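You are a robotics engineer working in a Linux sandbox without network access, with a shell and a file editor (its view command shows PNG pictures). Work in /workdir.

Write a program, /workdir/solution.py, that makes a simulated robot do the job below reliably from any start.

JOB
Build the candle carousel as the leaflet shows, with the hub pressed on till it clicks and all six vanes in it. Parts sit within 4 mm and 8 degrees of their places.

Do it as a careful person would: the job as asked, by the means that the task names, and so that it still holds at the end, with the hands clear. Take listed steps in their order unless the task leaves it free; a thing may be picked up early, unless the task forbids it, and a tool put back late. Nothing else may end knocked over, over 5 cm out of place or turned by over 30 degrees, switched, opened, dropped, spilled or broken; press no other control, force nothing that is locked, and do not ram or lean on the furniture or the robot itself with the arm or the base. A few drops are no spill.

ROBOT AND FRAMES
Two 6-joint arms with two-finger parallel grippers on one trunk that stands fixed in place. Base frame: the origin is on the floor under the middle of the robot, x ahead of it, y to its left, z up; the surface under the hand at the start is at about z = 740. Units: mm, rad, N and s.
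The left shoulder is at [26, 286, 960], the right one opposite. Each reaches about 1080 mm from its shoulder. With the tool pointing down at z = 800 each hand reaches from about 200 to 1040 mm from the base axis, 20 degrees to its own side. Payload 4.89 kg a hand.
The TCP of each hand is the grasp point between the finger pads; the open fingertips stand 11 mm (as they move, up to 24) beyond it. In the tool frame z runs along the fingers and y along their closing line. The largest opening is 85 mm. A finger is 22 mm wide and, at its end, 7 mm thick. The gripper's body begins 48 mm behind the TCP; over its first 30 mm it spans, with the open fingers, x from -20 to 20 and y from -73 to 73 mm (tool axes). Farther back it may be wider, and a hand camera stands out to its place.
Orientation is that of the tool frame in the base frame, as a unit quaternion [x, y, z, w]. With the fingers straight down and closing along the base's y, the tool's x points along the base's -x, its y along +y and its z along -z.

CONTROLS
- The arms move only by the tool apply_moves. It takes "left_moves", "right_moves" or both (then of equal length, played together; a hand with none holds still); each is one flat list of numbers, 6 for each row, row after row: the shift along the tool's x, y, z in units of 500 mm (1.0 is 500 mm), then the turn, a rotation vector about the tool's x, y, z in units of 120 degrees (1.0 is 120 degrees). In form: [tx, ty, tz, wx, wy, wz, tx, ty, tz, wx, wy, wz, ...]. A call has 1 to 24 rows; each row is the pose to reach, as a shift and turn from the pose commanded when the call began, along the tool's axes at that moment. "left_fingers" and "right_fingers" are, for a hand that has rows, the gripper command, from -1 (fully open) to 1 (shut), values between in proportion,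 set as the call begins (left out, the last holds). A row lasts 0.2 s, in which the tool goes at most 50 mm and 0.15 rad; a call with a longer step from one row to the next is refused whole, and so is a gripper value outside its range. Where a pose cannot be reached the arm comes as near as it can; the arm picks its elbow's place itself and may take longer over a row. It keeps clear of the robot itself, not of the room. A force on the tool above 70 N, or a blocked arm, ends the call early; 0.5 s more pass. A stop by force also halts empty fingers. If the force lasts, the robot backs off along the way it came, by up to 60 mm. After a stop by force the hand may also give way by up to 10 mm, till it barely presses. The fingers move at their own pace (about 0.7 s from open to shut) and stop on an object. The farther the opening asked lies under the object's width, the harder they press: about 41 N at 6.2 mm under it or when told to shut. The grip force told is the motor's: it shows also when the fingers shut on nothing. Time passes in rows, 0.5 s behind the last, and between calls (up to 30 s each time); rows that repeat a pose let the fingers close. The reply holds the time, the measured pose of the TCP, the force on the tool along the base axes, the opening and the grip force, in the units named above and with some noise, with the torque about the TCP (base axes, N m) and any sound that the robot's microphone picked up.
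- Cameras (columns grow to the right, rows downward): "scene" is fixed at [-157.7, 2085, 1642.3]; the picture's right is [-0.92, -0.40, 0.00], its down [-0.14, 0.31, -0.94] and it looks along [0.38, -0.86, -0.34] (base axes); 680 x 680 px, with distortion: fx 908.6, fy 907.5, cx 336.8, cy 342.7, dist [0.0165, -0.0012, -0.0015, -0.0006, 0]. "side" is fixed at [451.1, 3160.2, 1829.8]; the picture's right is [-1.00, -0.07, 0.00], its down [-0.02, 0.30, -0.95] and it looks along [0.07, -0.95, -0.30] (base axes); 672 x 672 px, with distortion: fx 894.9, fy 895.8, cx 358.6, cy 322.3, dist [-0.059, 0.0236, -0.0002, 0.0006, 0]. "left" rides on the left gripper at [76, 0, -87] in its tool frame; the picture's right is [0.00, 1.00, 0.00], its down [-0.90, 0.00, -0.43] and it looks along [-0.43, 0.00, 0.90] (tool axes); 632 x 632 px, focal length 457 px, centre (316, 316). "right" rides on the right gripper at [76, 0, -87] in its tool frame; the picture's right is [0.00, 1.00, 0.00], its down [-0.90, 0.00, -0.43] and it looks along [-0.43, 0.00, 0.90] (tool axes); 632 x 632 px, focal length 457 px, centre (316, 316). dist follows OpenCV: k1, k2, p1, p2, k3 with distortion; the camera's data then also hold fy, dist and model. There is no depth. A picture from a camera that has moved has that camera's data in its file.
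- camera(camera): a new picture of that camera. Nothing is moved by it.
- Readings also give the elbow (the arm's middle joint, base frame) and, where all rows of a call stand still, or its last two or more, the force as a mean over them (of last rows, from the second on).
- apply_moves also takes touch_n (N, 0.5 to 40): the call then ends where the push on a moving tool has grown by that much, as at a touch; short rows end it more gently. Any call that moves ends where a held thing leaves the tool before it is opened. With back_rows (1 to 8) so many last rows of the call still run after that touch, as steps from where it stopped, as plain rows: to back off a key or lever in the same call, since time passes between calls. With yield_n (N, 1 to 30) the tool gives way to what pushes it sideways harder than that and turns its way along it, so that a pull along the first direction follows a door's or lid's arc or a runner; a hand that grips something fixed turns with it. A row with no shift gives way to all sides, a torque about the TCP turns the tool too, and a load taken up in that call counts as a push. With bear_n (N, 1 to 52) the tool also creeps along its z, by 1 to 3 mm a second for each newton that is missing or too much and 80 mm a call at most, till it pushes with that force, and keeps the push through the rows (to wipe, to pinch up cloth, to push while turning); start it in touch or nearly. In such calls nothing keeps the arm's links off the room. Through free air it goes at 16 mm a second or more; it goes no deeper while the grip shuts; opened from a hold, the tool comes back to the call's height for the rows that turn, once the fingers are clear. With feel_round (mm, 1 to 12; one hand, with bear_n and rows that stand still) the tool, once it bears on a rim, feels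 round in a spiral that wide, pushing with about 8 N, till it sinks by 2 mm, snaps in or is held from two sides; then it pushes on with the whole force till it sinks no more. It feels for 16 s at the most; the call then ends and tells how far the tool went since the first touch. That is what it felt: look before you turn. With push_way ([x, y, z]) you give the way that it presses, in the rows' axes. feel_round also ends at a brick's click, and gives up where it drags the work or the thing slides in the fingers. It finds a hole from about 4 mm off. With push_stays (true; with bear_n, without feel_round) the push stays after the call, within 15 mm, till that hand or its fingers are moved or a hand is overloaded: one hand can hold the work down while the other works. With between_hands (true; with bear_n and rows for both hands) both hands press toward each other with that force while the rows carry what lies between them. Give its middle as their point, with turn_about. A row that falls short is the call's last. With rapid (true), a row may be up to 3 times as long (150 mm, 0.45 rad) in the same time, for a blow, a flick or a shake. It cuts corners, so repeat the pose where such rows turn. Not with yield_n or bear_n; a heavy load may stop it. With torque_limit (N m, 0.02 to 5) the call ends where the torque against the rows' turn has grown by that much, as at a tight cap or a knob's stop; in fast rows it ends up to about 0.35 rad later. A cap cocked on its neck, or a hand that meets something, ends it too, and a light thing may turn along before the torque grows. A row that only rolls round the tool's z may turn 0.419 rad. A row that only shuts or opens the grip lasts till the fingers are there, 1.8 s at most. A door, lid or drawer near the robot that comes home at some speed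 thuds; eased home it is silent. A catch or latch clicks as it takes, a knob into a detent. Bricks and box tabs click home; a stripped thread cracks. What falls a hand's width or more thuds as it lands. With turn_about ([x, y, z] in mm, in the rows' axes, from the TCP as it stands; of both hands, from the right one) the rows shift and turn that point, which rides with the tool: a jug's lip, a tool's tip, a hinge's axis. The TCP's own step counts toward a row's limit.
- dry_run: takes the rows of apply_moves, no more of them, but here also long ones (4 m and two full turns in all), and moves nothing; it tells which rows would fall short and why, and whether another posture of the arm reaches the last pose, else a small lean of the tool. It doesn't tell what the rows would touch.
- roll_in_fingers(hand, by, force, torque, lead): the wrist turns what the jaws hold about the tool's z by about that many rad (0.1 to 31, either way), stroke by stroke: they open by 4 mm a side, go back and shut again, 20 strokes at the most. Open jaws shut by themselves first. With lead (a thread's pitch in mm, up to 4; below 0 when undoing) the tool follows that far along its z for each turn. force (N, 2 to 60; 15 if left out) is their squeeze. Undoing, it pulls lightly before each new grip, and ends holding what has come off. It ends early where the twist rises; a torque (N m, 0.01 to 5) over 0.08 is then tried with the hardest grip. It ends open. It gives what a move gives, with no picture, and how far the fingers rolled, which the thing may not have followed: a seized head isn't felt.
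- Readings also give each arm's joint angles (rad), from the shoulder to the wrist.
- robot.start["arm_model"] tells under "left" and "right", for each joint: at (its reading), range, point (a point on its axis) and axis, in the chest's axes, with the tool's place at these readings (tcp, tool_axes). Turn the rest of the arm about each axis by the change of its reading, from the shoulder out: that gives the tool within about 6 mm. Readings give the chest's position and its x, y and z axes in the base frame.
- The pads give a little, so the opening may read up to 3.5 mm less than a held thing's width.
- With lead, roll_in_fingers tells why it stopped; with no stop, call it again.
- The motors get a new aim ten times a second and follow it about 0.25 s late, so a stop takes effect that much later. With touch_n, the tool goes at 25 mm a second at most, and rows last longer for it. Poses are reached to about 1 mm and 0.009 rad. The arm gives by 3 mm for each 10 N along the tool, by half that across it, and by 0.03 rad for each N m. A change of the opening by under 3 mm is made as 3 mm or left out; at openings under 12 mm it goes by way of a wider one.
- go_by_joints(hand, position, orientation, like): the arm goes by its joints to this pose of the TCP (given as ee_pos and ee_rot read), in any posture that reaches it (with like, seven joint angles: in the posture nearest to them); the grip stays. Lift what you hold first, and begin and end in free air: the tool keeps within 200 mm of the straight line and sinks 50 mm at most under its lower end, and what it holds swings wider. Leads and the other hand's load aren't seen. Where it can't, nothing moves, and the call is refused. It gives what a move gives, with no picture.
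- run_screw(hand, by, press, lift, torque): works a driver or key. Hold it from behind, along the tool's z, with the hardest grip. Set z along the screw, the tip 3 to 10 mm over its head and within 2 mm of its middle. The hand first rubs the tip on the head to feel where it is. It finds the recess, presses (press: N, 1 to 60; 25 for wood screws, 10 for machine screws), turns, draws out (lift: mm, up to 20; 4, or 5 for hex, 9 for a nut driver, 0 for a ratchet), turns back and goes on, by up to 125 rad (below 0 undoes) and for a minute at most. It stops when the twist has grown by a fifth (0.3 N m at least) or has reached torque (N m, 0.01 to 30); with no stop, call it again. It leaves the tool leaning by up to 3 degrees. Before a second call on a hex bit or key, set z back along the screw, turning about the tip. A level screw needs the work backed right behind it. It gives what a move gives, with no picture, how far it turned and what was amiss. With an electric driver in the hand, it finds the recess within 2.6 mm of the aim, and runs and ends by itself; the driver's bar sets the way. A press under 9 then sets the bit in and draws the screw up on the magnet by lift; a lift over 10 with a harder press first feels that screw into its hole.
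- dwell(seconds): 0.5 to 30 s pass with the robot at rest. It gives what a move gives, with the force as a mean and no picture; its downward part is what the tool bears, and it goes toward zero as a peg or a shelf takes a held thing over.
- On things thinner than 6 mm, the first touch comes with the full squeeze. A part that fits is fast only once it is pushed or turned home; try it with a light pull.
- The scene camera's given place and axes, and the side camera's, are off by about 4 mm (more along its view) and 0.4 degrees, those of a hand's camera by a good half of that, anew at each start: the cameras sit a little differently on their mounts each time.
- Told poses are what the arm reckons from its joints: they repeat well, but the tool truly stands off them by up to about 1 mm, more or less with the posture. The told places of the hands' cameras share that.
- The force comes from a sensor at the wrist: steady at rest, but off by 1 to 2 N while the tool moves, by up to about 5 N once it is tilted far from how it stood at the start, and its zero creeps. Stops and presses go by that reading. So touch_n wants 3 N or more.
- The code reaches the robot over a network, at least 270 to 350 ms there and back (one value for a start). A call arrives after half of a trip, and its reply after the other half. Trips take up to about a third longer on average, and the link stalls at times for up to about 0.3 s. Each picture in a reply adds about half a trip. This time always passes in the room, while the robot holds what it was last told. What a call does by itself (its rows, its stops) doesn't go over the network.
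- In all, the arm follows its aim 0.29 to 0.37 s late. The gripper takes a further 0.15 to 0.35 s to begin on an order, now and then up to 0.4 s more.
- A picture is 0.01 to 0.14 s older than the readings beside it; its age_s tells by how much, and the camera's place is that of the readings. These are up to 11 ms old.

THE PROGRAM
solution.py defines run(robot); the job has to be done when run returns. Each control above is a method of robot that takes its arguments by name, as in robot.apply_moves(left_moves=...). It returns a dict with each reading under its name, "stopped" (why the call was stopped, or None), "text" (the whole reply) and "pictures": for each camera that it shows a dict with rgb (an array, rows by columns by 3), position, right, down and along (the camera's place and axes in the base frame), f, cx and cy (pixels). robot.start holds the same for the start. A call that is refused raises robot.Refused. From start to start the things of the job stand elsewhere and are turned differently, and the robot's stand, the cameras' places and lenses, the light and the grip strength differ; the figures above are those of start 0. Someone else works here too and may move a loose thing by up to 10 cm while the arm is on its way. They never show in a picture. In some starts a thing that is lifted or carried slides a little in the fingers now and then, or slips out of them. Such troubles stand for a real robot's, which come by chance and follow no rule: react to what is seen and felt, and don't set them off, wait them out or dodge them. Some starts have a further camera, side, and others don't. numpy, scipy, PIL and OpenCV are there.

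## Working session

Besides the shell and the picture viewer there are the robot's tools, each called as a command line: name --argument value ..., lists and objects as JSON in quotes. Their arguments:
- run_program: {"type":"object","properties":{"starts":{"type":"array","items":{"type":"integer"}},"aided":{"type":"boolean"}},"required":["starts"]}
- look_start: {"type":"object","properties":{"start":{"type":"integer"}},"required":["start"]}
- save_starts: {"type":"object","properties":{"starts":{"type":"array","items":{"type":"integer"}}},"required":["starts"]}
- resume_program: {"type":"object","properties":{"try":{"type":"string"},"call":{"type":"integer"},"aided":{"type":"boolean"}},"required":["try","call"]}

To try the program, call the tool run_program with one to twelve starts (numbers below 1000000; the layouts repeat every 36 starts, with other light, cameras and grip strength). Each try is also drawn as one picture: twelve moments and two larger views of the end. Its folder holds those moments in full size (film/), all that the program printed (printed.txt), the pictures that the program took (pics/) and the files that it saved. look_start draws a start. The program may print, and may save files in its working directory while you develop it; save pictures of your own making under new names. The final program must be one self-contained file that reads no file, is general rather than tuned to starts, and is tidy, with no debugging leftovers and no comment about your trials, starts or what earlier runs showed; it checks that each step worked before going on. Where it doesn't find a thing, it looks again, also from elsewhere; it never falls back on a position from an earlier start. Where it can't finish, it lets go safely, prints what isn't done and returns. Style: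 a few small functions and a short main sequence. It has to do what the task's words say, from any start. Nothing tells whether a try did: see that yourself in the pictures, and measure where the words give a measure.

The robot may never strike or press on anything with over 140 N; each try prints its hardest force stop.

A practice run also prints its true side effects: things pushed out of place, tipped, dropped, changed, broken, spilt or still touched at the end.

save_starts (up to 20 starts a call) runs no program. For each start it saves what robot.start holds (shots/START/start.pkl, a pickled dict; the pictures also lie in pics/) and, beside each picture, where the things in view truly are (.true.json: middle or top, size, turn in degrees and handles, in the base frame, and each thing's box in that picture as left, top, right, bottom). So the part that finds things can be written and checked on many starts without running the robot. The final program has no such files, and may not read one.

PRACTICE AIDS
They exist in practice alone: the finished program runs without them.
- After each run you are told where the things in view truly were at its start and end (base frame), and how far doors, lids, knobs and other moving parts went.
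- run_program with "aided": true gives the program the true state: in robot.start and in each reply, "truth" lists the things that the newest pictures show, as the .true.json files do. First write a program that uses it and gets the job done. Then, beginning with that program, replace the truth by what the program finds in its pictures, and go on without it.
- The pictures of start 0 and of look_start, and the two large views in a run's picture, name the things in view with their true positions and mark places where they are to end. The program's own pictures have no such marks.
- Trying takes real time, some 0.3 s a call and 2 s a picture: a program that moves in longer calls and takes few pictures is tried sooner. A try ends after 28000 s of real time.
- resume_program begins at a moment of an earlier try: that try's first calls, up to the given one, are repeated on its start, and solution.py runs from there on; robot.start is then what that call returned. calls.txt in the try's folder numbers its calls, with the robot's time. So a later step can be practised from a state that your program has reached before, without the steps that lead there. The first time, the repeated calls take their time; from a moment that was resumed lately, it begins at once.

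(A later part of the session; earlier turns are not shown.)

View /workdir/v/m.png

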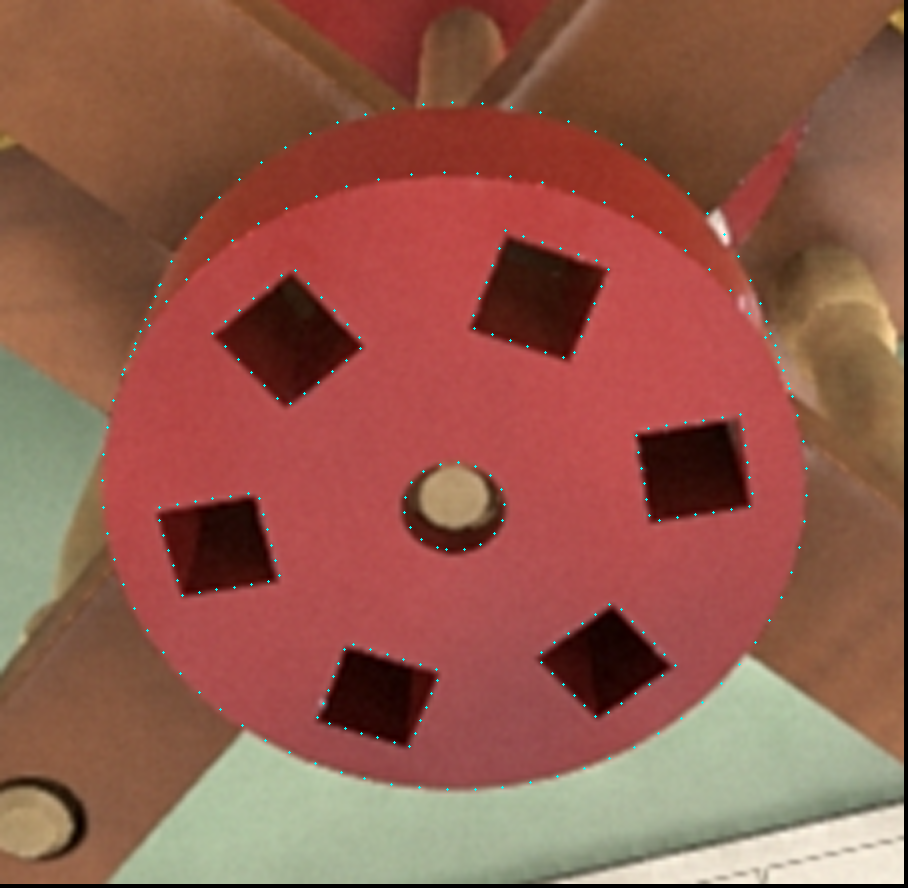

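```bash
cd /workdir && ls && wc -l src/*.py && cat build.sh && cat src/a_geom.py src/b_shapes.py
```

```text
__pycache__
build.sh
cal005.npy
calib0.py
dev.py
dev_solution.py
dims.py
explib.py
fits.py
lg.py
mont.py
montage.py
opt.json
pics
rect.py
runs
shots
solution.py
src
st.py
start0
t_colour.py
t_dbg.py
t_fig.py
t_find.py
t_hub.py
t_lab.py
t_leaf.py
t_models.py
t_plan.py
t_route.py
t_show.py
t_sim.py
v
wrap.py
   72 src/a_geom.py
  205 src/b_shapes.py
  225 src/c_vision.py
  171 src/d_search.py
  147 src/e_robot.py
  185 src/f_plan.py
  246 src/g_work.py
 1251 total
#!/bin/sh
cd /workdir && cat src/[a-z]_*.py | python3 -c "import sys; print(sys.stdin.read().rstrip())" > ${1:-solution.py}
"""Builds the candle carousel: turntable, figures, candles, posts, yoke, hub and vanes.

The parts are found by colour and fitted by their edges in the hand cameras. Each one is gripped in a way that
suits both where it lies and where it goes, measured again in the fingers, lowered by touch and then checked.
Lengths are in mm, forces in N; poses are 4 x 4 matrices in the robot's base frame.
"""
import collections
import contextlib
import functools
import itertools

import cv2
import numpy as np
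from scipy.spatial import ConvexHull, cKDTree
from scipy.spatial.transform import Rotation

TABLE = 740.0
UP = np.array([0.0, 0.0, 1.0])
SIDES = ("left", "right")
inv, norm = np.linalg.inv, np.linalg.norm
random = np.random.default_rng(0)


# ---------------------------------------------------------------- poses

def pose(position=(0, 0, 0), axes=np.eye(3)):
    matrix = np.eye(4)
    matrix[:3, :3], matrix[:3, 3] = axes, position
    return matrix


def shift(x=0.0, y=0.0, z=0.0):
    return pose((x, y, z))


def turn(axis, degrees):
    i, j = {"x": (1, 2), "y": (2, 0), "z": (0, 1)}[axis]
    matrix, cos, sin = np.eye(4), np.cos(np.radians(degrees)), np.sin(np.radians(degrees))
    matrix[i, i], matrix[i, j], matrix[j, i], matrix[j, j] = cos, -sin, sin, cos
    return matrix


def twist(step):
    """The pose of a shift followed by a rotation vector."""
    return pose(step[:3], Rotation.from_rotvec(step[3:]).as_matrix())


def untwist(matrix):
    return np.r_[matrix[:3, 3], Rotation.from_matrix(matrix[:3, :3]).as_rotvec()]


def apply(matrix, points):
    return np.asarray(points) @ matrix[:3, :3].T + matrix[:3, 3]


def unit(vectors):
    return vectors / (norm(vectors, axis=-1, keepdims=True) + 1e-9)


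def heading(vector):
    return np.degrees(np.arctan2(vector[1], vector[0]))


def angle(a, b):
    return np.degrees(np.arccos(np.clip(unit(a) @ unit(b), -1, 1)))


def around(count, radius, first=0.0):
    """Poses evenly spread on a circle, their x axes pointing outward."""
    return [turn("z", first + 360 * i / count) @ shift(radius) for i in range(count)]


# ---------------------------------------------------------------- shapes of the parts

# Shades of each colour: the logarithms of red over green, blue over green and brightness, less those of the table.
SHADES = {
    "table": [(0, 0, 0), (0.05, 0.04, 0.4), (0, 0, -0.7), (-0.07, -0.05, -0.2)],
    "green": [(-0.42, -0.3, -0.55), (-0.25, -0.18, -0.3)],
    "red": [(1.15, 0.08, -0.3), (0.7, 0.13, 0.1), (0.48, 0.14, 0.25), (1.0, -0.1, -0.5)],
    "wood": [(0.33, -0.18, 0.1), (0.26, -0.07, 0.4), (0.37, -0.3, -0.4)],
    "brown": [(0.55, -0.14, -0.1), (0.43, -0.03, 0.1), (0.58, -0.3, -0.6)],
    "brass": [(0.42, -0.6, -0.1), (0.65, -1.2, -0.8)],
    "white": [(0.17, 0.14, 0.5), (0.2, 0.08, 0.6)],
    "black": [(0.15, 0.15, -0.6), (0.2, 0.1, -1.6)],
}
COLOURS = list(SHADES)
UNKNOWN = len(COLOURS)


def level(outline, z, at=np.eye(4)):
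    return apply(at, np.c_[outline, np.full(len(outline), z)])


def circle(radius, count=None, first=0.0):
    count = count or (24 if radius < 16 else 64)
    angles = np.radians(first) + np.arange(count) * 2 * np.pi / count
    return radius * np.c_[np.cos(angles), np.sin(angles)]


def oblong(x0, x1, y0, y1):
    return np.array([[x0, y0], [x1, y0], [x1, y1], [x0, y1]], float)


def square(half):
    return oblong(-half, half, -half, half)


def lathe(colour, profile, at=np.eye(4)):
    """A turned piece from (radius, height) pairs."""
    count = len(circle(max(radius for radius, _ in profile)))
    return colour, np.array([level(circle(radius, count), z, at) for radius, z in profile])


def ball(colour, radius, z):
    return lathe(colour, circle(radius, 16, -56.25)[:6] + (0, z))


def prism(colour, outline, z0, z1, at=np.eye(4)):
    return colour, np.array([level(outline, z0, at), level(outline, z1, at)])


def mirrored(half):
    """A closed outline from its half below the x axis."""
    return np.array(half + [(x, -y) for x, y in reversed(half)], float)


def mixed(rows):
    """The rows in an order in which any first few are an even sample of them all."""
    return rows[np.argsort(np.arange(len(rows)) * 0.618034 % 1)]


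Solid = collections.namedtuple("Solid", "planes corners centre radius")


class Shape:
    """Pieces, each a colour and a stack of outlines, and the rims of the holes in them."""

    def __init__(self, pieces, holes=(), spacing=2.5):
        self.solids, edges, skin = [], [], []
        for colour, rings in pieces:
            faces = self.face_normals(rings)
            after = np.roll(rings, -1, axis=1)
            edges += [self.sample(rings, after, faces[:-1], faces[1:], spacing),
                      self.sample(rings[:-1], rings[1:], faces[1:-1], np.roll(faces[1:-1], 1, axis=1), spacing)]
            skin.append(self.cover(rings, faces, COLOURS.index(colour), 1.4 * spacing))
            self.solids += [self.convex(np.vstack(pair)) for pair in zip(rings, rings[1:])
                            if norm(pair[0].mean(0) - pair[1].mean(0)) > 0.9]
        for rim in holes:
            faces = np.tile(UP, (len(rim), 1))
            edges.append(self.sample(rim, np.roll(rim, -1, axis=0), faces, -faces, 0.6 * spacing))
        self.edges, self.skin = mixed(np.vstack(edges)), mixed(np.vstack(skin))
        self.points, self.colours = self.skin[:, :3], self.skin[:, 6].astype(int)
        self.corners = np.vstack([solid.corners for solid in self.solids])
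        self.centre = (self.corners.min(0) + self.corners.max(0)) / 2
        self.radius = norm(self.corners - self.centre, axis=1).max()

    def distance(self, points):
        """How far each point is from the shape, negative inside; beside an edge it comes out a little short."""
        return np.min([(points @ planes[:, :3].T + planes[:, 3]).max(1) for planes, *_ in self.solids], axis=0)

    @staticmethod
    def face_normals(rings):
        after = np.roll(rings, -1, axis=1)
        walls = unit(np.cross(after[1:] - rings[:-1], rings[1:] - after[:-1]))
        cap = np.broadcast_to(unit(rings[-1].mean(0) - rings[0].mean(0)), rings[:1].shape)
        return np.vstack([-cap, walls, cap])

    @staticmethod
    def sample(starts, ends, faces, others, spacing):
        """Rows of point, direction and the normals of the two faces that meet there."""
        starts, ends, faces, others = (a.reshape(-1, 3) for a in (starts, ends, faces, others))
        total = np.r_[0, np.cumsum(norm(ends - starts, axis=1))]
        places = np.arange(spacing / 2, total[-1], spacing)
        i = np.searchsorted(total, places) - 1
        along = unit(ends - starts)[i]
        return np.hstack([starts[i] + along * (places - total[i])[:, None], along, faces[i], others[i]])

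    @staticmethod
    def cover(rings, faces, colour, spacing):
        """Rows of point, normal and colour all over the surface."""
        ends = np.broadcast_to(rings.mean(1, keepdims=True), rings.shape)
        rings = np.vstack([ends[:1], rings, ends[-1:]])
        after, rows = np.roll(rings, -1, axis=1), []
        across = int(norm(after - rings, axis=2).max() / spacing) + 2
        for k in range(len(rings) - 1):
            along = int(norm(rings[k + 1] - rings[k], axis=1).max() / spacing) + 2
            s, t = np.meshgrid(np.linspace(0, 1, 2 * across)[:-1], np.linspace(0, 1, 2 * along))
            s, t = s.reshape(-1, 1, 1), t.reshape(-1, 1, 1)
            points = (1 - t) * ((1 - s) * rings[k] + s * after[k]) + t * ((1 - s) * rings[k + 1] + s * after[k + 1])
            rows.append(np.dstack([points, np.broadcast_to(faces[k], points.shape)]).reshape(-1, 6))
        rows = random.permutation(np.vstack(rows))
        rows = rows[np.unique(np.round(rows[:, :3] / spacing), axis=0, return_index=True)[1]]
        return np.c_[rows, np.full(len(rows), colour)]

    @staticmethod
    def convex(corners):
        centre = corners.mean(0)
        planes = np.unique(ConvexHull(corners).equations.round(4), axis=0)
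        return Solid(planes, corners, centre, norm(corners - centre, axis=1).max())


CUPS, POST_HOLES, POCKETS, SOCKETS = around(4, 80), around(4, 80, 45), around(3, 36), around(6, 20)
RACK_SLOTS = [shift(x, y) for x in (-28, 28) for y in (-82.5, -27.5, 27.5, 82.5)]
TRAY_SLOTS = [turn("z", yaw) @ shift(-15, y) for yaw in (0, 180) for y in range(-115, 116, 46)]
ALONG_X, ALONG_Y = (pose(axes=np.roll(np.eye(3), i, axis=0)) for i in (1, 2))
FOOT = lathe("wood", [(10.2, 0), (11, 0.8), (11, 15.5)])
YOKE_BAR = mirrored([(-93, -7), (-88, -12), (88, -12), (93, -7)])

SHAPES = {
    "base": Shape(
        [prism("brown", square(20), 0, 8), prism("brown", circle(106, 8, 22.5), 8, 28),
         lathe("brass", [(15, 28), (15, 36)])]
        + [lathe("brass", [(13.7, 28), (13.7, 29.7), (9.8, 29.7), (9.8, 44)], at) for at in CUPS],
        [level(circle(4.4), 36)] + [level(circle(7.4), 44, at) for at in CUPS]
        + [level(circle(5.4), 28, at) for at in POST_HOLES]),
    "turntable": Shape(
        [lathe("wood", [(3, 0), (4, 1), (4, 24.5)]), lathe("red", [(55, 24.5), (55, 34.5)]),
         lathe("wood", [(6, 34.5), (6, 158), (4, 158), (4, 173), (3, 174)])],
        [level(circle(12), 34.5, at) for at in POCKETS]),
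    "snowman": Shape(
        [FOOT, ball("white", 12.9, 26.6), ball("white", 9.5, 45.6), lathe("red", [(7.6, 37.2), (7.6, 39)]),
         lathe("black", [(9.5, 53.6), (9.5, 55.4), (5.9, 55.4), (5.9, 63.3), (5.2, 64)])], spacing=2.0),
    "tree": Shape([FOOT, lathe("green", [(14, 19), (8.5, 33), (12, 33), (6.3, 46), (9, 46), (0.9, 63)])], spacing=2.0),
    "candle": Shape([lathe("red", [(6.2, 0), (7, 0.8), (7, 61.5), (1.5, 69)])]),
    "post": Shape(
        [lathe("wood", [(4, 0), (5, 1), (5, 14), (9, 14), (9, 27.5), (6, 32), (8.5, 37), (6.5, 43), (8.1, 60),
                        (8.1, 83), (6.5, 100), (8.5, 106), (6, 111), (9, 115.5), (9, 129), (5, 129), (5, 142),
                        (4, 143)])]),
    "yoke": Shape(
        [prism("brown", YOKE_BAR, 0, 12, turn("z", yaw)) for yaw in (0, 90)],
        [level(circle(7), 12)] + [level(circle(6.05), 12, at) for at in CUPS]),
    "hub": Shape(
        [lathe("red", [(29, 0), (29, 18)])],
        [level(circle(4.2), 18)] + [level(square(4.3), 18, at) for at in SOCKETS]),
    "vane": Shape(
        [prism("wood", oblong(-6, 38, -6, 6), 0, 12), prism("wood", square(4), -14, 0),
         prism("wood", mirrored([(30, -7), (95, -20), (104, -12)]), -1.2, 1.2, shift(z=6) @ turn("x", 35))],
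        spacing=2.0),
    "rack": Shape([prism("wood", oblong(-48, 48, -110, 110), 0, 22)]),
    "tray": Shape([prism("wood", oblong(-35, 35, -135, 135), 0, 22)]),
    "block": Shape([prism("wood", square(35), 0, 28)], [level(circle(4.4), 28)]),
    "leaflet": Shape([prism("white", oblong(0, 297, -210, 210), -8, 0, turn("y", -60))], spacing=6.0),
}

MOUNT = shift(75.7, 0, -87.4) @ turn("y", -25.49) @ turn("z", 90)


def fingertip(gap):
    """How far the fingertips stand beyond the tool's point."""
    return np.sqrt(57.15 ** 2 - (gap / 2 - 5.3) ** 2) - 32.75


@functools.cache
def gripper(gap):
    """The fingers and the palm in the tool's frame."""
    y, z = gap / 2, fingertip(gap)
    back = [(y + 7, z - 37), (y + 14.5, z - 37), (y + 14.5, z - 7), (y + 7, z - 7)]
    links = [(10, -92), (65, -92), (65 + y / 4, -70), (y + 32, z - 45), (y + 17, z - 37), (y + 1, z - 37), (10, -48)]
    finger = [(oblong(y, y + 7, z - 37, z), 11), (back, 9), (links, 19)]
    return Shape([prism("black", oblong(-40, 40, -100, -48), -20, 20, ALONG_X)]
                 + [prism("black", edge, -half, half, turn("z", yaw) @ ALONG_X) for edge, half in finger for yaw in (0, 180)],
                 spacing=6.0)


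@functools.cache
def crate(shape):
    """The box around a shape."""
    (x0, y0, z0), (x1, y1, z1) = shape.corners.min(0), shape.corners.max(0)
    return Shape([prism("wood", oblong(x0, x1, y0, y1), z0, z1)], spacing=8.0)


HOUSING = Shape([("black", np.array([level(circle(radius, 8), z) for radius, z in ((42, -250), (42, -99), (21, -80))])),
                 prism("black", oblong(-57, -20, -19, 19), -120, -81),
                 prism("black", [(-82, 68), (-93, 100), (-116, 92), (-128, 30), (-114, 30)], -17, 17, ALONG_Y)],
                spacing=8.0)
```

```bash
cd /workdir && cat src/c_vision.py src/d_search.py
```

```text
# ---------------------------------------------------------------- seeing

class Thing:
    """Something on the table as last seen. It rides along with its holder: another thing, or a hand."""

    def __init__(self, kind, at, shape=None):
        self.kind, self.shape, self.holder, self.local, self.done = kind, shape or SHAPES[kind], None, at, False

    @property
    def at(self):
        return self.holder.at @ self.local if self.holder else self.local

    @at.setter
    def at(self, at):
        self.local = inv(self.holder.at) @ at if self.holder else at

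    @property
    def centre(self):
        return apply(self.at, self.shape.centre)

    @property
    def points(self):
        return apply(self.at, self.shape.points)

    def distance(self, points):
        return self.shape.distance(apply(inv(self.at), points))

    def pass_to(self, holder):
        at, self.holder = self.at, holder
        self.at = at


class View:
    """A picture of a hand's camera."""

    def __init__(self, picture, hand):
        self.hand, self.rgb, self.gap = hand, picture["rgb"], round(hand.gap)
        self.told = pose(picture["position"], np.c_[picture["right"], picture["down"], picture["along"]])
        self.focal, self.middle = picture["f"], np.array([picture["cx"], picture["cy"]]) - 0.5
        mix = np.float32([[0.33, 0.33, 0.33], [0.9, -0.9, 0], [0.3, 0.3, -0.6]])
        self.channels = cv2.GaussianBlur(cv2.transform(self.rgb.astype(np.float32), mix), (0, 0), 0.7)
        self.labels = label_colours(self.rgb)
        self.labels[self.silhouette(Thing("fingers", self.told @ inv(MOUNT), gripper(self.gap)))] = UNKNOWN

    @property
    def camera(self):
        return self.told @ self.hand.mount_error

    @property
    def matrix(self):
        lens = np.array([[self.focal, 0, self.middle[0]], [0, self.focal, self.middle[1]], [0, 0, 1]])
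        return lens @ inv(self.camera)[:3]

    def project(self, points):
        matrix = self.matrix
        scaled = points @ matrix[:, :3].T + matrix[:, 3]
        return scaled[..., :2] / np.maximum(scaled[..., 2:], 1)

    def silhouette(self, thing):
        mask = np.zeros(self.rgb.shape[:2], np.uint8)
        for solid in thing.shape.solids:
            corners = apply(thing.at, solid.corners)
            if apply(inv(self.camera), corners)[:, 2].min() > 1:
                cv2.fillConvexPoly(mask, cv2.convexHull(self.project(corners).round().astype(np.int32)), 1)
        return cv2.dilate(mask, np.ones((5, 5))) > 0

    def label_at(self, points):
        pixels = self.project(points).round().astype(int)
        inside = ((pixels > 3) & (pixels < np.array(self.labels.shape[::-1]) - 4)).all(1)
        return np.where(inside, self.labels[pixels[:, 1] * inside, pixels[:, 0] * inside], UNKNOWN)

    def sees(self, points, things, itself=None):
        """Which of the points are in the picture and hidden neither by the fingers nor by the things."""
        seen, eye = self.label_at(points) != UNKNOWN, self.camera[:3, 3]
        for thing in things:
            i, back = np.flatnonzero(seen), inv(thing.at)
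            seen[i] = ~hidden(thing.shape, apply(back, eye), apply(back, points[i]), thing is itself)
        return seen


def label_colours(rgb):
    """The number of the nearest colour for each pixel, after balancing the picture on the green of the table."""
    red, green, blue = np.log(cv2.pyrDown(rgb).reshape(-1, 3).T + np.float32(4))
    tones = np.c_[red - green, blue - green, (red + green + blue) / 3]
    table = tones[(abs(red + blue - 2 * green + 0.38) < 0.15) & (abs(red - blue - 0.05) < 0.25) & (green > 4)]
    tones -= np.median(np.vstack([table[::10], np.tile([-0.14, -0.22, 4.75], (50, 1))]), axis=0)
    weights = np.float32([1, 1, 0.13])
    shades = np.vstack(list(SHADES.values()), dtype=np.float32) * weights
    nearest = np.argmax((tones * weights) @ shades.T - (shades ** 2).sum(1) / 2, axis=1)
    labels = np.repeat(np.arange(UNKNOWN, dtype=np.uint8), [len(each) for each in SHADES.values()])[nearest]
    return cv2.resize(labels.reshape((len(rgb) + 1) // 2, -1), rgb.shape[1::-1], interpolation=cv2.INTER_NEAREST)


def passes(rays, centre, radius):
    """Which rays from the origin come within the radius of the centre."""
    t = np.clip(rays @ centre / (rays * rays).sum(1), 0, 1)
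    return norm(rays * t[:, None] - centre, axis=1) < radius


def hidden(shape, eye, points, own):
    """Which points the shape hides from the eye; its own points count as hidden only from well inside it."""
    rays, result = points - eye, np.zeros(len(points), bool)
    if not passes(rays, shape.centre - eye, shape.radius + 1).any():
        return result
    for planes, _, centre, radius in shape.solids:
        i = np.flatnonzero(passes(rays, centre - eye, radius + 1) & ~result)
        height = planes[:, :3] @ eye + planes[:, 3] + (0.2 if own else -0.3)
        rate = rays[i] @ planes[:, :3].T + 1e-9
        t = -height / rate
        result[i] = np.where(rate < 0, t, 0).max(1) < np.minimum(np.where(rate > 0, t, 1).min(1), 0.995)
    return result


def outline(thing, view, others, most=260):
    """Points and directions, in the thing's frame, of its visible creases and silhouette."""
    edges = thing.shape.edges
    toward = unit(apply(inv(thing.at), view.camera[:3, 3]) - edges[:, :3])
    first, second = (edges[:, 6:9] * toward).sum(1), (edges[:, 9:] * toward).sum(1)
    crease = (edges[:, 6:9] * edges[:, 9:]).sum(1) < 0.5
    edges = edges[(first * second < 0) | (crease & (first > 0))][:3 * most]
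    edges = edges[view.sees(apply(thing.at, edges[:, :3]), others + [thing], thing)][:most]
    return edges[:, :3], edges[:, 3:6]


def edge_peaks(view, pixels, normals, reach, count=4):
    """Offsets and strengths of the clearest edges that cross each normal within reach."""
    steps = np.arange(-reach - 1.5, reach + 1.6, 0.5)
    along = normals[:, ::-1] * [1, -1]
    profile = 0
    for side in (-1.5, 0, 1.5):
        grid = ((pixels + side * along)[:, None] + normals[:, None] * steps[:, None]).astype(np.float32)
        profile = profile + cv2.remap(view.channels, grid, None, cv2.INTER_CUBIC, borderMode=cv2.BORDER_REPLICATE) / 3
    slope = norm(profile[:, 4:] - profile[:, :-4], axis=2)
    before, peak, after = slope[:, :-2], slope[:, 1:-1], slope[:, 2:]
    offsets = steps[3:-3] + 0.25 * (before - after) / np.minimum(before - 2 * peak + after, -1e-6)
    contrast = peak / (profile[:, 3:-3, 0] + 30)
    strong = np.clip(3 * peak / (cv2.dilate(peak, np.ones((1, 15))) + 1e-6) - 1, 0, 1)
    strength = np.where((peak > before) & (peak >= after), strong * contrast ** 2 / (contrast ** 2 + 0.07 ** 2), 0)
    best = np.argsort(-strength, axis=1)[:, :count]
    return np.clip(np.take_along_axis(offsets, best, 1), -reach, reach), np.take_along_axis(strength, best, 1)


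def measure(thing, view, edges, frame, reach):
    """Edge peaks beside the outline, and how it moves with a twist of the thing in the frame or of the camera."""
    points = apply(thing.at, edges[0])
    pixels, camera = view.project(points), view.camera
    along = unit(view.project(points + 0.1 * edges[1] @ thing.at[:3, :3].T) - pixels)
    normals = along[:, ::-1] * [1, -1]
    local = apply(inv(camera), points)
    pull = np.c_[normals, -(normals * local[:, :2]).sum(1) / local[:, 2]] * view.focal / local[:, 2:]
    inside = pull @ camera[:3, :3].T @ frame[:3, :3]
    by_thing = np.c_[inside, np.cross(apply(inv(frame), points), inside)]
    return (*edge_peaks(view, pixels, normals, reach), by_thing, -np.c_[pull, np.cross(local, pull)])


def solve(offsets, strengths, jacobian, spread, done, reach, noise=1.5):
    """The step that best lays an outline on the edge peaks; `done` was already stepped away from the prior."""
    def kernel(steps, width):
        return strengths * np.exp(-0.5 * ((offsets - (steps @ jacobian.T)[..., None]) / width) ** 2)

    information = jacobian.T @ jacobian / len(jacobian) / (reach / 2.5) ** 2 + np.diag(spread ** -2.0)
    steps = random.multivariate_normal(np.zeros(len(spread)), inv(information), 300 if reach > 5 else 1)
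    steps[0] = 0
    steps = steps[np.argsort(-kernel(steps, max(reach / 6, 1)).max(2).sum(1))[:5]]
    for width in np.geomspace(max(reach / 4, 1.2), 0.7, 8):
        weights = kernel(steps, width)
        weights /= weights.sum(2, keepdims=True) + 0.15
        scale = (noise * width / 0.7) ** -2
        steps = np.array([np.linalg.solve(scale * (jacobian.T * w.sum(1)) @ jacobian + np.diag(spread ** -2.0),
                                          scale * jacobian.T @ (w * offsets).sum(1) - done / spread ** 2)
                          for w in weights])
    merits = kernel(steps, 0.9).max(2).sum(1) - 2 * (((steps + done) / spread) ** 2).sum(1)
    best = np.argmax(merits)
    return steps[best], kernel(steps[best], 0.9).max(1)


def fit(thing, views, others, spread, frame=None, reach=12):
    """Moves the thing onto its edges, within the spread (mm and degrees, in the frame). Returns the share matched."""
    spread, done, matched = np.r_[spread[:3], np.radians(spread[3:])], np.zeros(6), np.zeros(1)
    frame = pose(thing.centre) if frame is None else frame
    for reach in (reach, 4, 3):
        outlines = [(view, outline(thing, view, others)) for view in views]
        data = [measure(thing, view, edges, frame, reach) for view, edges in outlines if len(edges[0]) > 8]
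        if not data:
            return 0.0
        offsets, strengths, jacobian, _ = map(np.vstack, zip(*data))
        step, matched = solve(offsets, strengths, jacobian, spread, done, reach)
        thing.at, done = frame @ twist(step) @ inv(frame) @ thing.at, done + step
    return matched.mean()


def colour_share(thing, views, others):
    """The share of the thing's visible skin that has its colours in the pictures."""
    skin = thing.shape.skin[:240]
    points, normals, hits = apply(thing.at, skin[:, :3]), skin[:, 3:6] @ thing.at[:3, :3].T, [np.zeros(2)]
    for view in views:
        i = np.flatnonzero((unit(view.camera[:3, 3] - points) * normals).sum(1) > 0.4)
        i = i[view.sees(points[i], others + [thing], thing)]
        hits.append(view.label_at(points[i]) == skin[i, 6])
    return np.concatenate(hits).mean()


def calibrate(hands, things, views):
    """Finds how each camera sits on its hand, together with the places of flat things that several views show."""
    spread = np.r_[np.tile([2.5, 2.5, 2.5, 0.005, 0.005, 0.005], len(hands)), np.tile([5, 5, 0.1], len(things))]
    done = np.zeros(len(spread))
    for reach in (14, 10, 6, 4, 3):
        data = []
        for (k, thing), view in itertools.product(enumerate(things), views):
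            edges = outline(thing, view, [other for other in things if other is not thing], 120)
            if len(edges[0]) > 8:
                offsets, strengths, by_thing, by_camera = measure(thing, view, edges, pose(thing.centre), reach)
                jacobian = np.zeros((len(offsets), len(spread)))
                jacobian[:, 6 * hands.index(view.hand) + np.arange(6)] = by_camera
                jacobian[:, 6 * len(hands) + 3 * k + np.arange(3)] = by_thing[:, [0, 1, 5]]
                data.append((offsets, strengths, jacobian))
        step, matched = solve(*map(np.vstack, zip(*data)), spread, done, reach)
        for hand, change in zip(hands, step[:6 * len(hands)].reshape(-1, 6)):
            hand.mount_error = hand.mount_error @ twist(change)
        for thing, (x, y, yaw) in zip(things, step[6 * len(hands):].reshape(-1, 3)):
            thing.at = pose(thing.centre) @ twist([x, y, 0, 0, 0, yaw]) @ pose(-thing.centre) @ thing.at
        done += step
    return matched.mean()


# ---------------------------------------------------------------- searching

CELL, STENCIL_TOP = 4.0, 100
WHOLE_TABLE, FAR_SIDE = ((340, -700), (1130, 720)), ((850, -400), (1150, 400))
# How many there are, the least match that counts as seen, the turn after which one looks the same, the roll and
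# pitch in which it can rest if it is not upright, and the heights over the table at which it can rest.
Kind = collections.namedtuple("Kind", "count least period rests floors", defaults=[(), (0,)])
LYING = [(0, 90)]
KINDS = {
    "leaflet": Kind(1, 0.1, 360), "base": Kind(1, 0.18, 90), "rack": Kind(1, 0.18, 180), "tray": Kind(1, 0.18, 180),
    "yoke": Kind(1, 0.22, 90), "turntable": Kind(1, 0.4, 120, [(0, 25), (0, 110)], (0, 8)),
    "block": Kind(1, 0.4, 90), "hub": Kind(1, 0.4, 60), "candle": Kind(4, 0.4, 1, LYING),
    "post": Kind(4, 0.28, 1, LYING), "snowman": Kind(1, 0.28, 1, LYING), "tree": Kind(2, 0.28, 1, LYING),
    "vane": Kind(6, 0.4, 360, [(-81, -5), (-44, 8), (0, 7), (92, -6), (124, 0), (163, 0)], (0, 11)),
}
LOOK_ALIKES = {"base": around(8, 0)[:2], "turntable": around(18, 0)[:6], "hub": around(18, 0)[:3],
               "vane": [np.eye(4), shift(z=12) @ turn("x", 180)]}
SLOTS = {"candle": ("rack", [shift(z=6) @ at for at in RACK_SLOTS]),
         "post": ("rack", [shift(z=8) @ at for at in RACK_SLOTS]),
         "vane": ("tray", [shift(z=22) @ at @ turn("x", -3) for at in TRAY_SLOTS])}


def stances(kind):
    """The poses in which a thing of this kind can rest on the floor z = 0, its centre over the origin."""
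    shape = SHAPES[kind]
    for roll, pitch in [(0, 0)] * (kind != "vane") + list(KINDS[kind].rests):
        at = turn("y", pitch) @ turn("x", roll)
        at = shift(*-apply(at, shape.centre)[:2], -apply(at, shape.corners)[:, 2].min()) @ at
        span = 40 if kind == "leaflet" else 360 if roll or pitch else KINDS[kind].period
        yield at, np.arange(-span / 2, span / 2, min(15, 450 / shape.radius))


def stencil(shape, at):
    """Points on a resting shape that vote for their colour, and points around it that vote against it."""
    points = np.c_[apply(at, shape.points), shape.colours][shape.skin[:, 3:6] @ at[2, :3] > -0.3]
    low = points[points[:, 2] < STENCIL_TOP]
    beside = mixed(np.vstack([low[:400] + [x, y, 0, 0] for x, y in circle(9, 12)]))
    on, off = low[:90], beside[cKDTree(points[:, :2]).query(beside[:, :2])[0] > 5][:60]
    votes = np.vstack([on, off])
    return votes[:, :3], votes[:, 3].astype(int), np.repeat([1 / len(on), -1 / len(off)], [len(on), len(off)])


def unexplained(view, things):
    """The view's colours, unknown wherever they belong to one of the things."""
    labels = view.labels.copy()
    for thing in things:
        own = np.isin(np.arange(UNKNOWN + 1), thing.shape.colours) | (thing.kind == "leaflet")
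        labels[view.silhouette(thing) & own[labels]] = UNKNOWN
    return labels


def colour_volume(views, things, corner, size, colours):
    """For each colour and each cell of a box, the share of the views that show this colour there."""
    volume, known = np.zeros((len(colours), *size), np.float32), np.full(size, 0.4, np.float32)
    for view in views:
        labels, matrix = unexplained(view, things), view.matrix @ pose(corner, CELL * np.eye(3))
        layers = np.dstack([cv2.warpPerspective(
            labels, np.c_[matrix[:, 1], matrix[:, 0], matrix[:, 3] + z * matrix[:, 2]], (size[1], size[0]),
            flags=cv2.INTER_NEAREST | cv2.WARP_INVERSE_MAP, borderValue=UNKNOWN) for z in range(size[2])])
        known += layers != UNKNOWN
        volume += layers == colours[:, None, None, None]
    return volume / known


def guesses(kind, views, things, area):
    """Likely poses of a thing of this kind, with its centre in the area (two corners); the likeliest first."""
    shape, found = SHAPES[kind], []
    rests = [(shift(z=floor) @ at, yaws) for at, yaws in stances(kind) for floor in KINDS[kind].floors]
    border, colours = int(shape.radius / CELL) + 5, np.unique(shape.colours)
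    corner = np.r_[np.array(area[0]) - border * CELL, TABLE]
    height = min(max(apply(at, shape.corners)[:, 2].max() for at, _ in rests), STENCIL_TOP)
    size = np.r_[np.subtract(area[1], area[0]) / CELL + 2 * border, height / CELL + 2].astype(int)
    volume = colour_volume(views, things, corner, size, colours)
    for at, yaws in rests:
        points, own, weights = stencil(shape, at)
        own = np.searchsorted(colours, own)
        main = np.bincount(own).argmax()
        layer = cv2.blur(volume[main, :, :, int(np.median(points[own == main, 2]) / CELL)], (3, 3))
        near = cv2.dilate(layer, np.ones((3, 3)), iterations=1 + int(norm(points[own == main, :2].mean(0)) / CELL))
        cells = np.argwhere(near[border:-border, border:-border] > 0.3) + border
        steps = np.array([apply(turn("z", yaw), points) / CELL for yaw in yaws]).round().astype(int)
        offsets = ((own * size[0] + steps[..., 0]) * size[1] + steps[..., 1]) * size[2] + steps[..., 2]
        starts = cells @ [size[1] * size[2], size[2]]
        scores = np.array([volume.ravel()[starts[:, None] + each] @ weights for each in offsets])
        for _ in range(3 * scores.any()):
            i, j = np.unravel_index(scores.argmax(), scores.shape)
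            found.append((scores[i, j], pose(corner + np.r_[cells[j], 0] * CELL) @ turn("z", yaws[i]) @ at))
            scores[np.ix_(abs((yaws - yaws[i] + 180) % 360 - 180) < 50, norm(cells - cells[j], axis=1) < 8)] = 0
    return [at for score, at in sorted(found, key=lambda each: -each[0]) if score > 0.15]


def best_views(thing, views, count=5):
    points = apply(thing.at, thing.shape.points[:40])
    return sorted(views, key=lambda view: -(view.label_at(points) != UNKNOWN).mean()
                  / norm(view.camera[:3, 3] - thing.centre))[:count]


def put_on_table(thing):
    """Sets a thing that is about on the table exactly on it, and upright if it is nearly so."""
    at = thing.at
    if angle(at[:3, 2], UP) < 3:
        at = pose(thing.centre) @ turn("z", heading(at[:, 0])) @ pose(-thing.shape.centre)
    height = apply(at, thing.shape.corners)[:, 2].min() - TABLE
    if abs(height) < 2.5:
        thing.at = shift(z=-height) @ at


def settle(thing, views, others, spread, frame=None, reach=12):
    """Fits the thing to the views, and tells whether edges and colours then agree well enough."""
    views = best_views(thing, views)
    if not thing.holder:
        put_on_table(thing)
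    thing.match = fit(thing, views, others, spread, frame, reach) * colour_share(thing, views, others)
    return thing.match >= KINDS[thing.kind].least


def best_fit(kind, poses, views, others, spread):
    """A thing of this kind fitted from each of the poses in turn; the best of them."""
    things = [Thing(kind, at) for at in poses]
    for thing in things:
        settle(thing, views, others, spread, reach=max(12, 2.4 * spread[0]))
    return max(things, key=lambda thing: thing.match, default=None)


def search(kind, views, things, area):
    """The best fitting thing of this kind that isn't among the things yet, or None."""
    slack, lean = max(5, SHAPES[kind].radius / 14), 6 if KINDS[kind].rests else 0.2
    best = best_fit(kind, guesses(kind, views, things, area)[:6], views, things, (slack, slack, lean, lean, lean, 8))
    if best and kind in LOOK_ALIKES:
        twins = [Thing(kind, best.at @ at) for at in LOOK_ALIKES[kind]]
        sunk = [sum((other.distance(twin.points[:300]) < -2).sum() for other in things) for twin in twins]
        poses = [twin.at for twin, count in zip(twins, sunk) if count < min(sunk) + 4]
        best = best_fit(kind, poses, views, things, (3, 3, lean, lean, lean, 10))
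    return best


def of_kind(things, *kinds):
    return [thing for thing in things if thing.kind in kinds]


def fill_slots(kind, views, things):
    """Adds the parts of this kind that stand in the free slots of their holder."""
    name, slots = SLOTS[kind]
    for holder, slot in itertools.product(of_kind(things, name), slots):
        at = holder.at @ slot
        if all(norm(thing.at[:3, 3] - at[:3, 3]) > 10 for thing in things):
            thing = best_fit(kind, [at], views, things, (1, 1, 0.5, 1.5, 1.5, 1.5))
            LOG.append((kind,'slot',thing.match))
            if thing.match > KINDS[kind].least and len(of_kind(things, kind)) < KINDS[kind].count:
                thing.pass_to(holder)
                things.append(thing)


def take_stock(kinds, views, things, area=WHOLE_TABLE):
    """Adds to the things what is still missing of these kinds and shows in the views."""
    for kind in kinds:
        if kind in SLOTS:
            fill_slots(kind, views, things)
        while len(of_kind(things, kind)) < KINDS[kind].count:
            thing = search(kind, views, things, area)
            LOG.append((kind,'search',thing.match if thing else 0))
            if thing is None or thing.match < KINDS[kind].least:
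                break
            put_on_table(thing)
            things.append(thing)


LOG=[]
```

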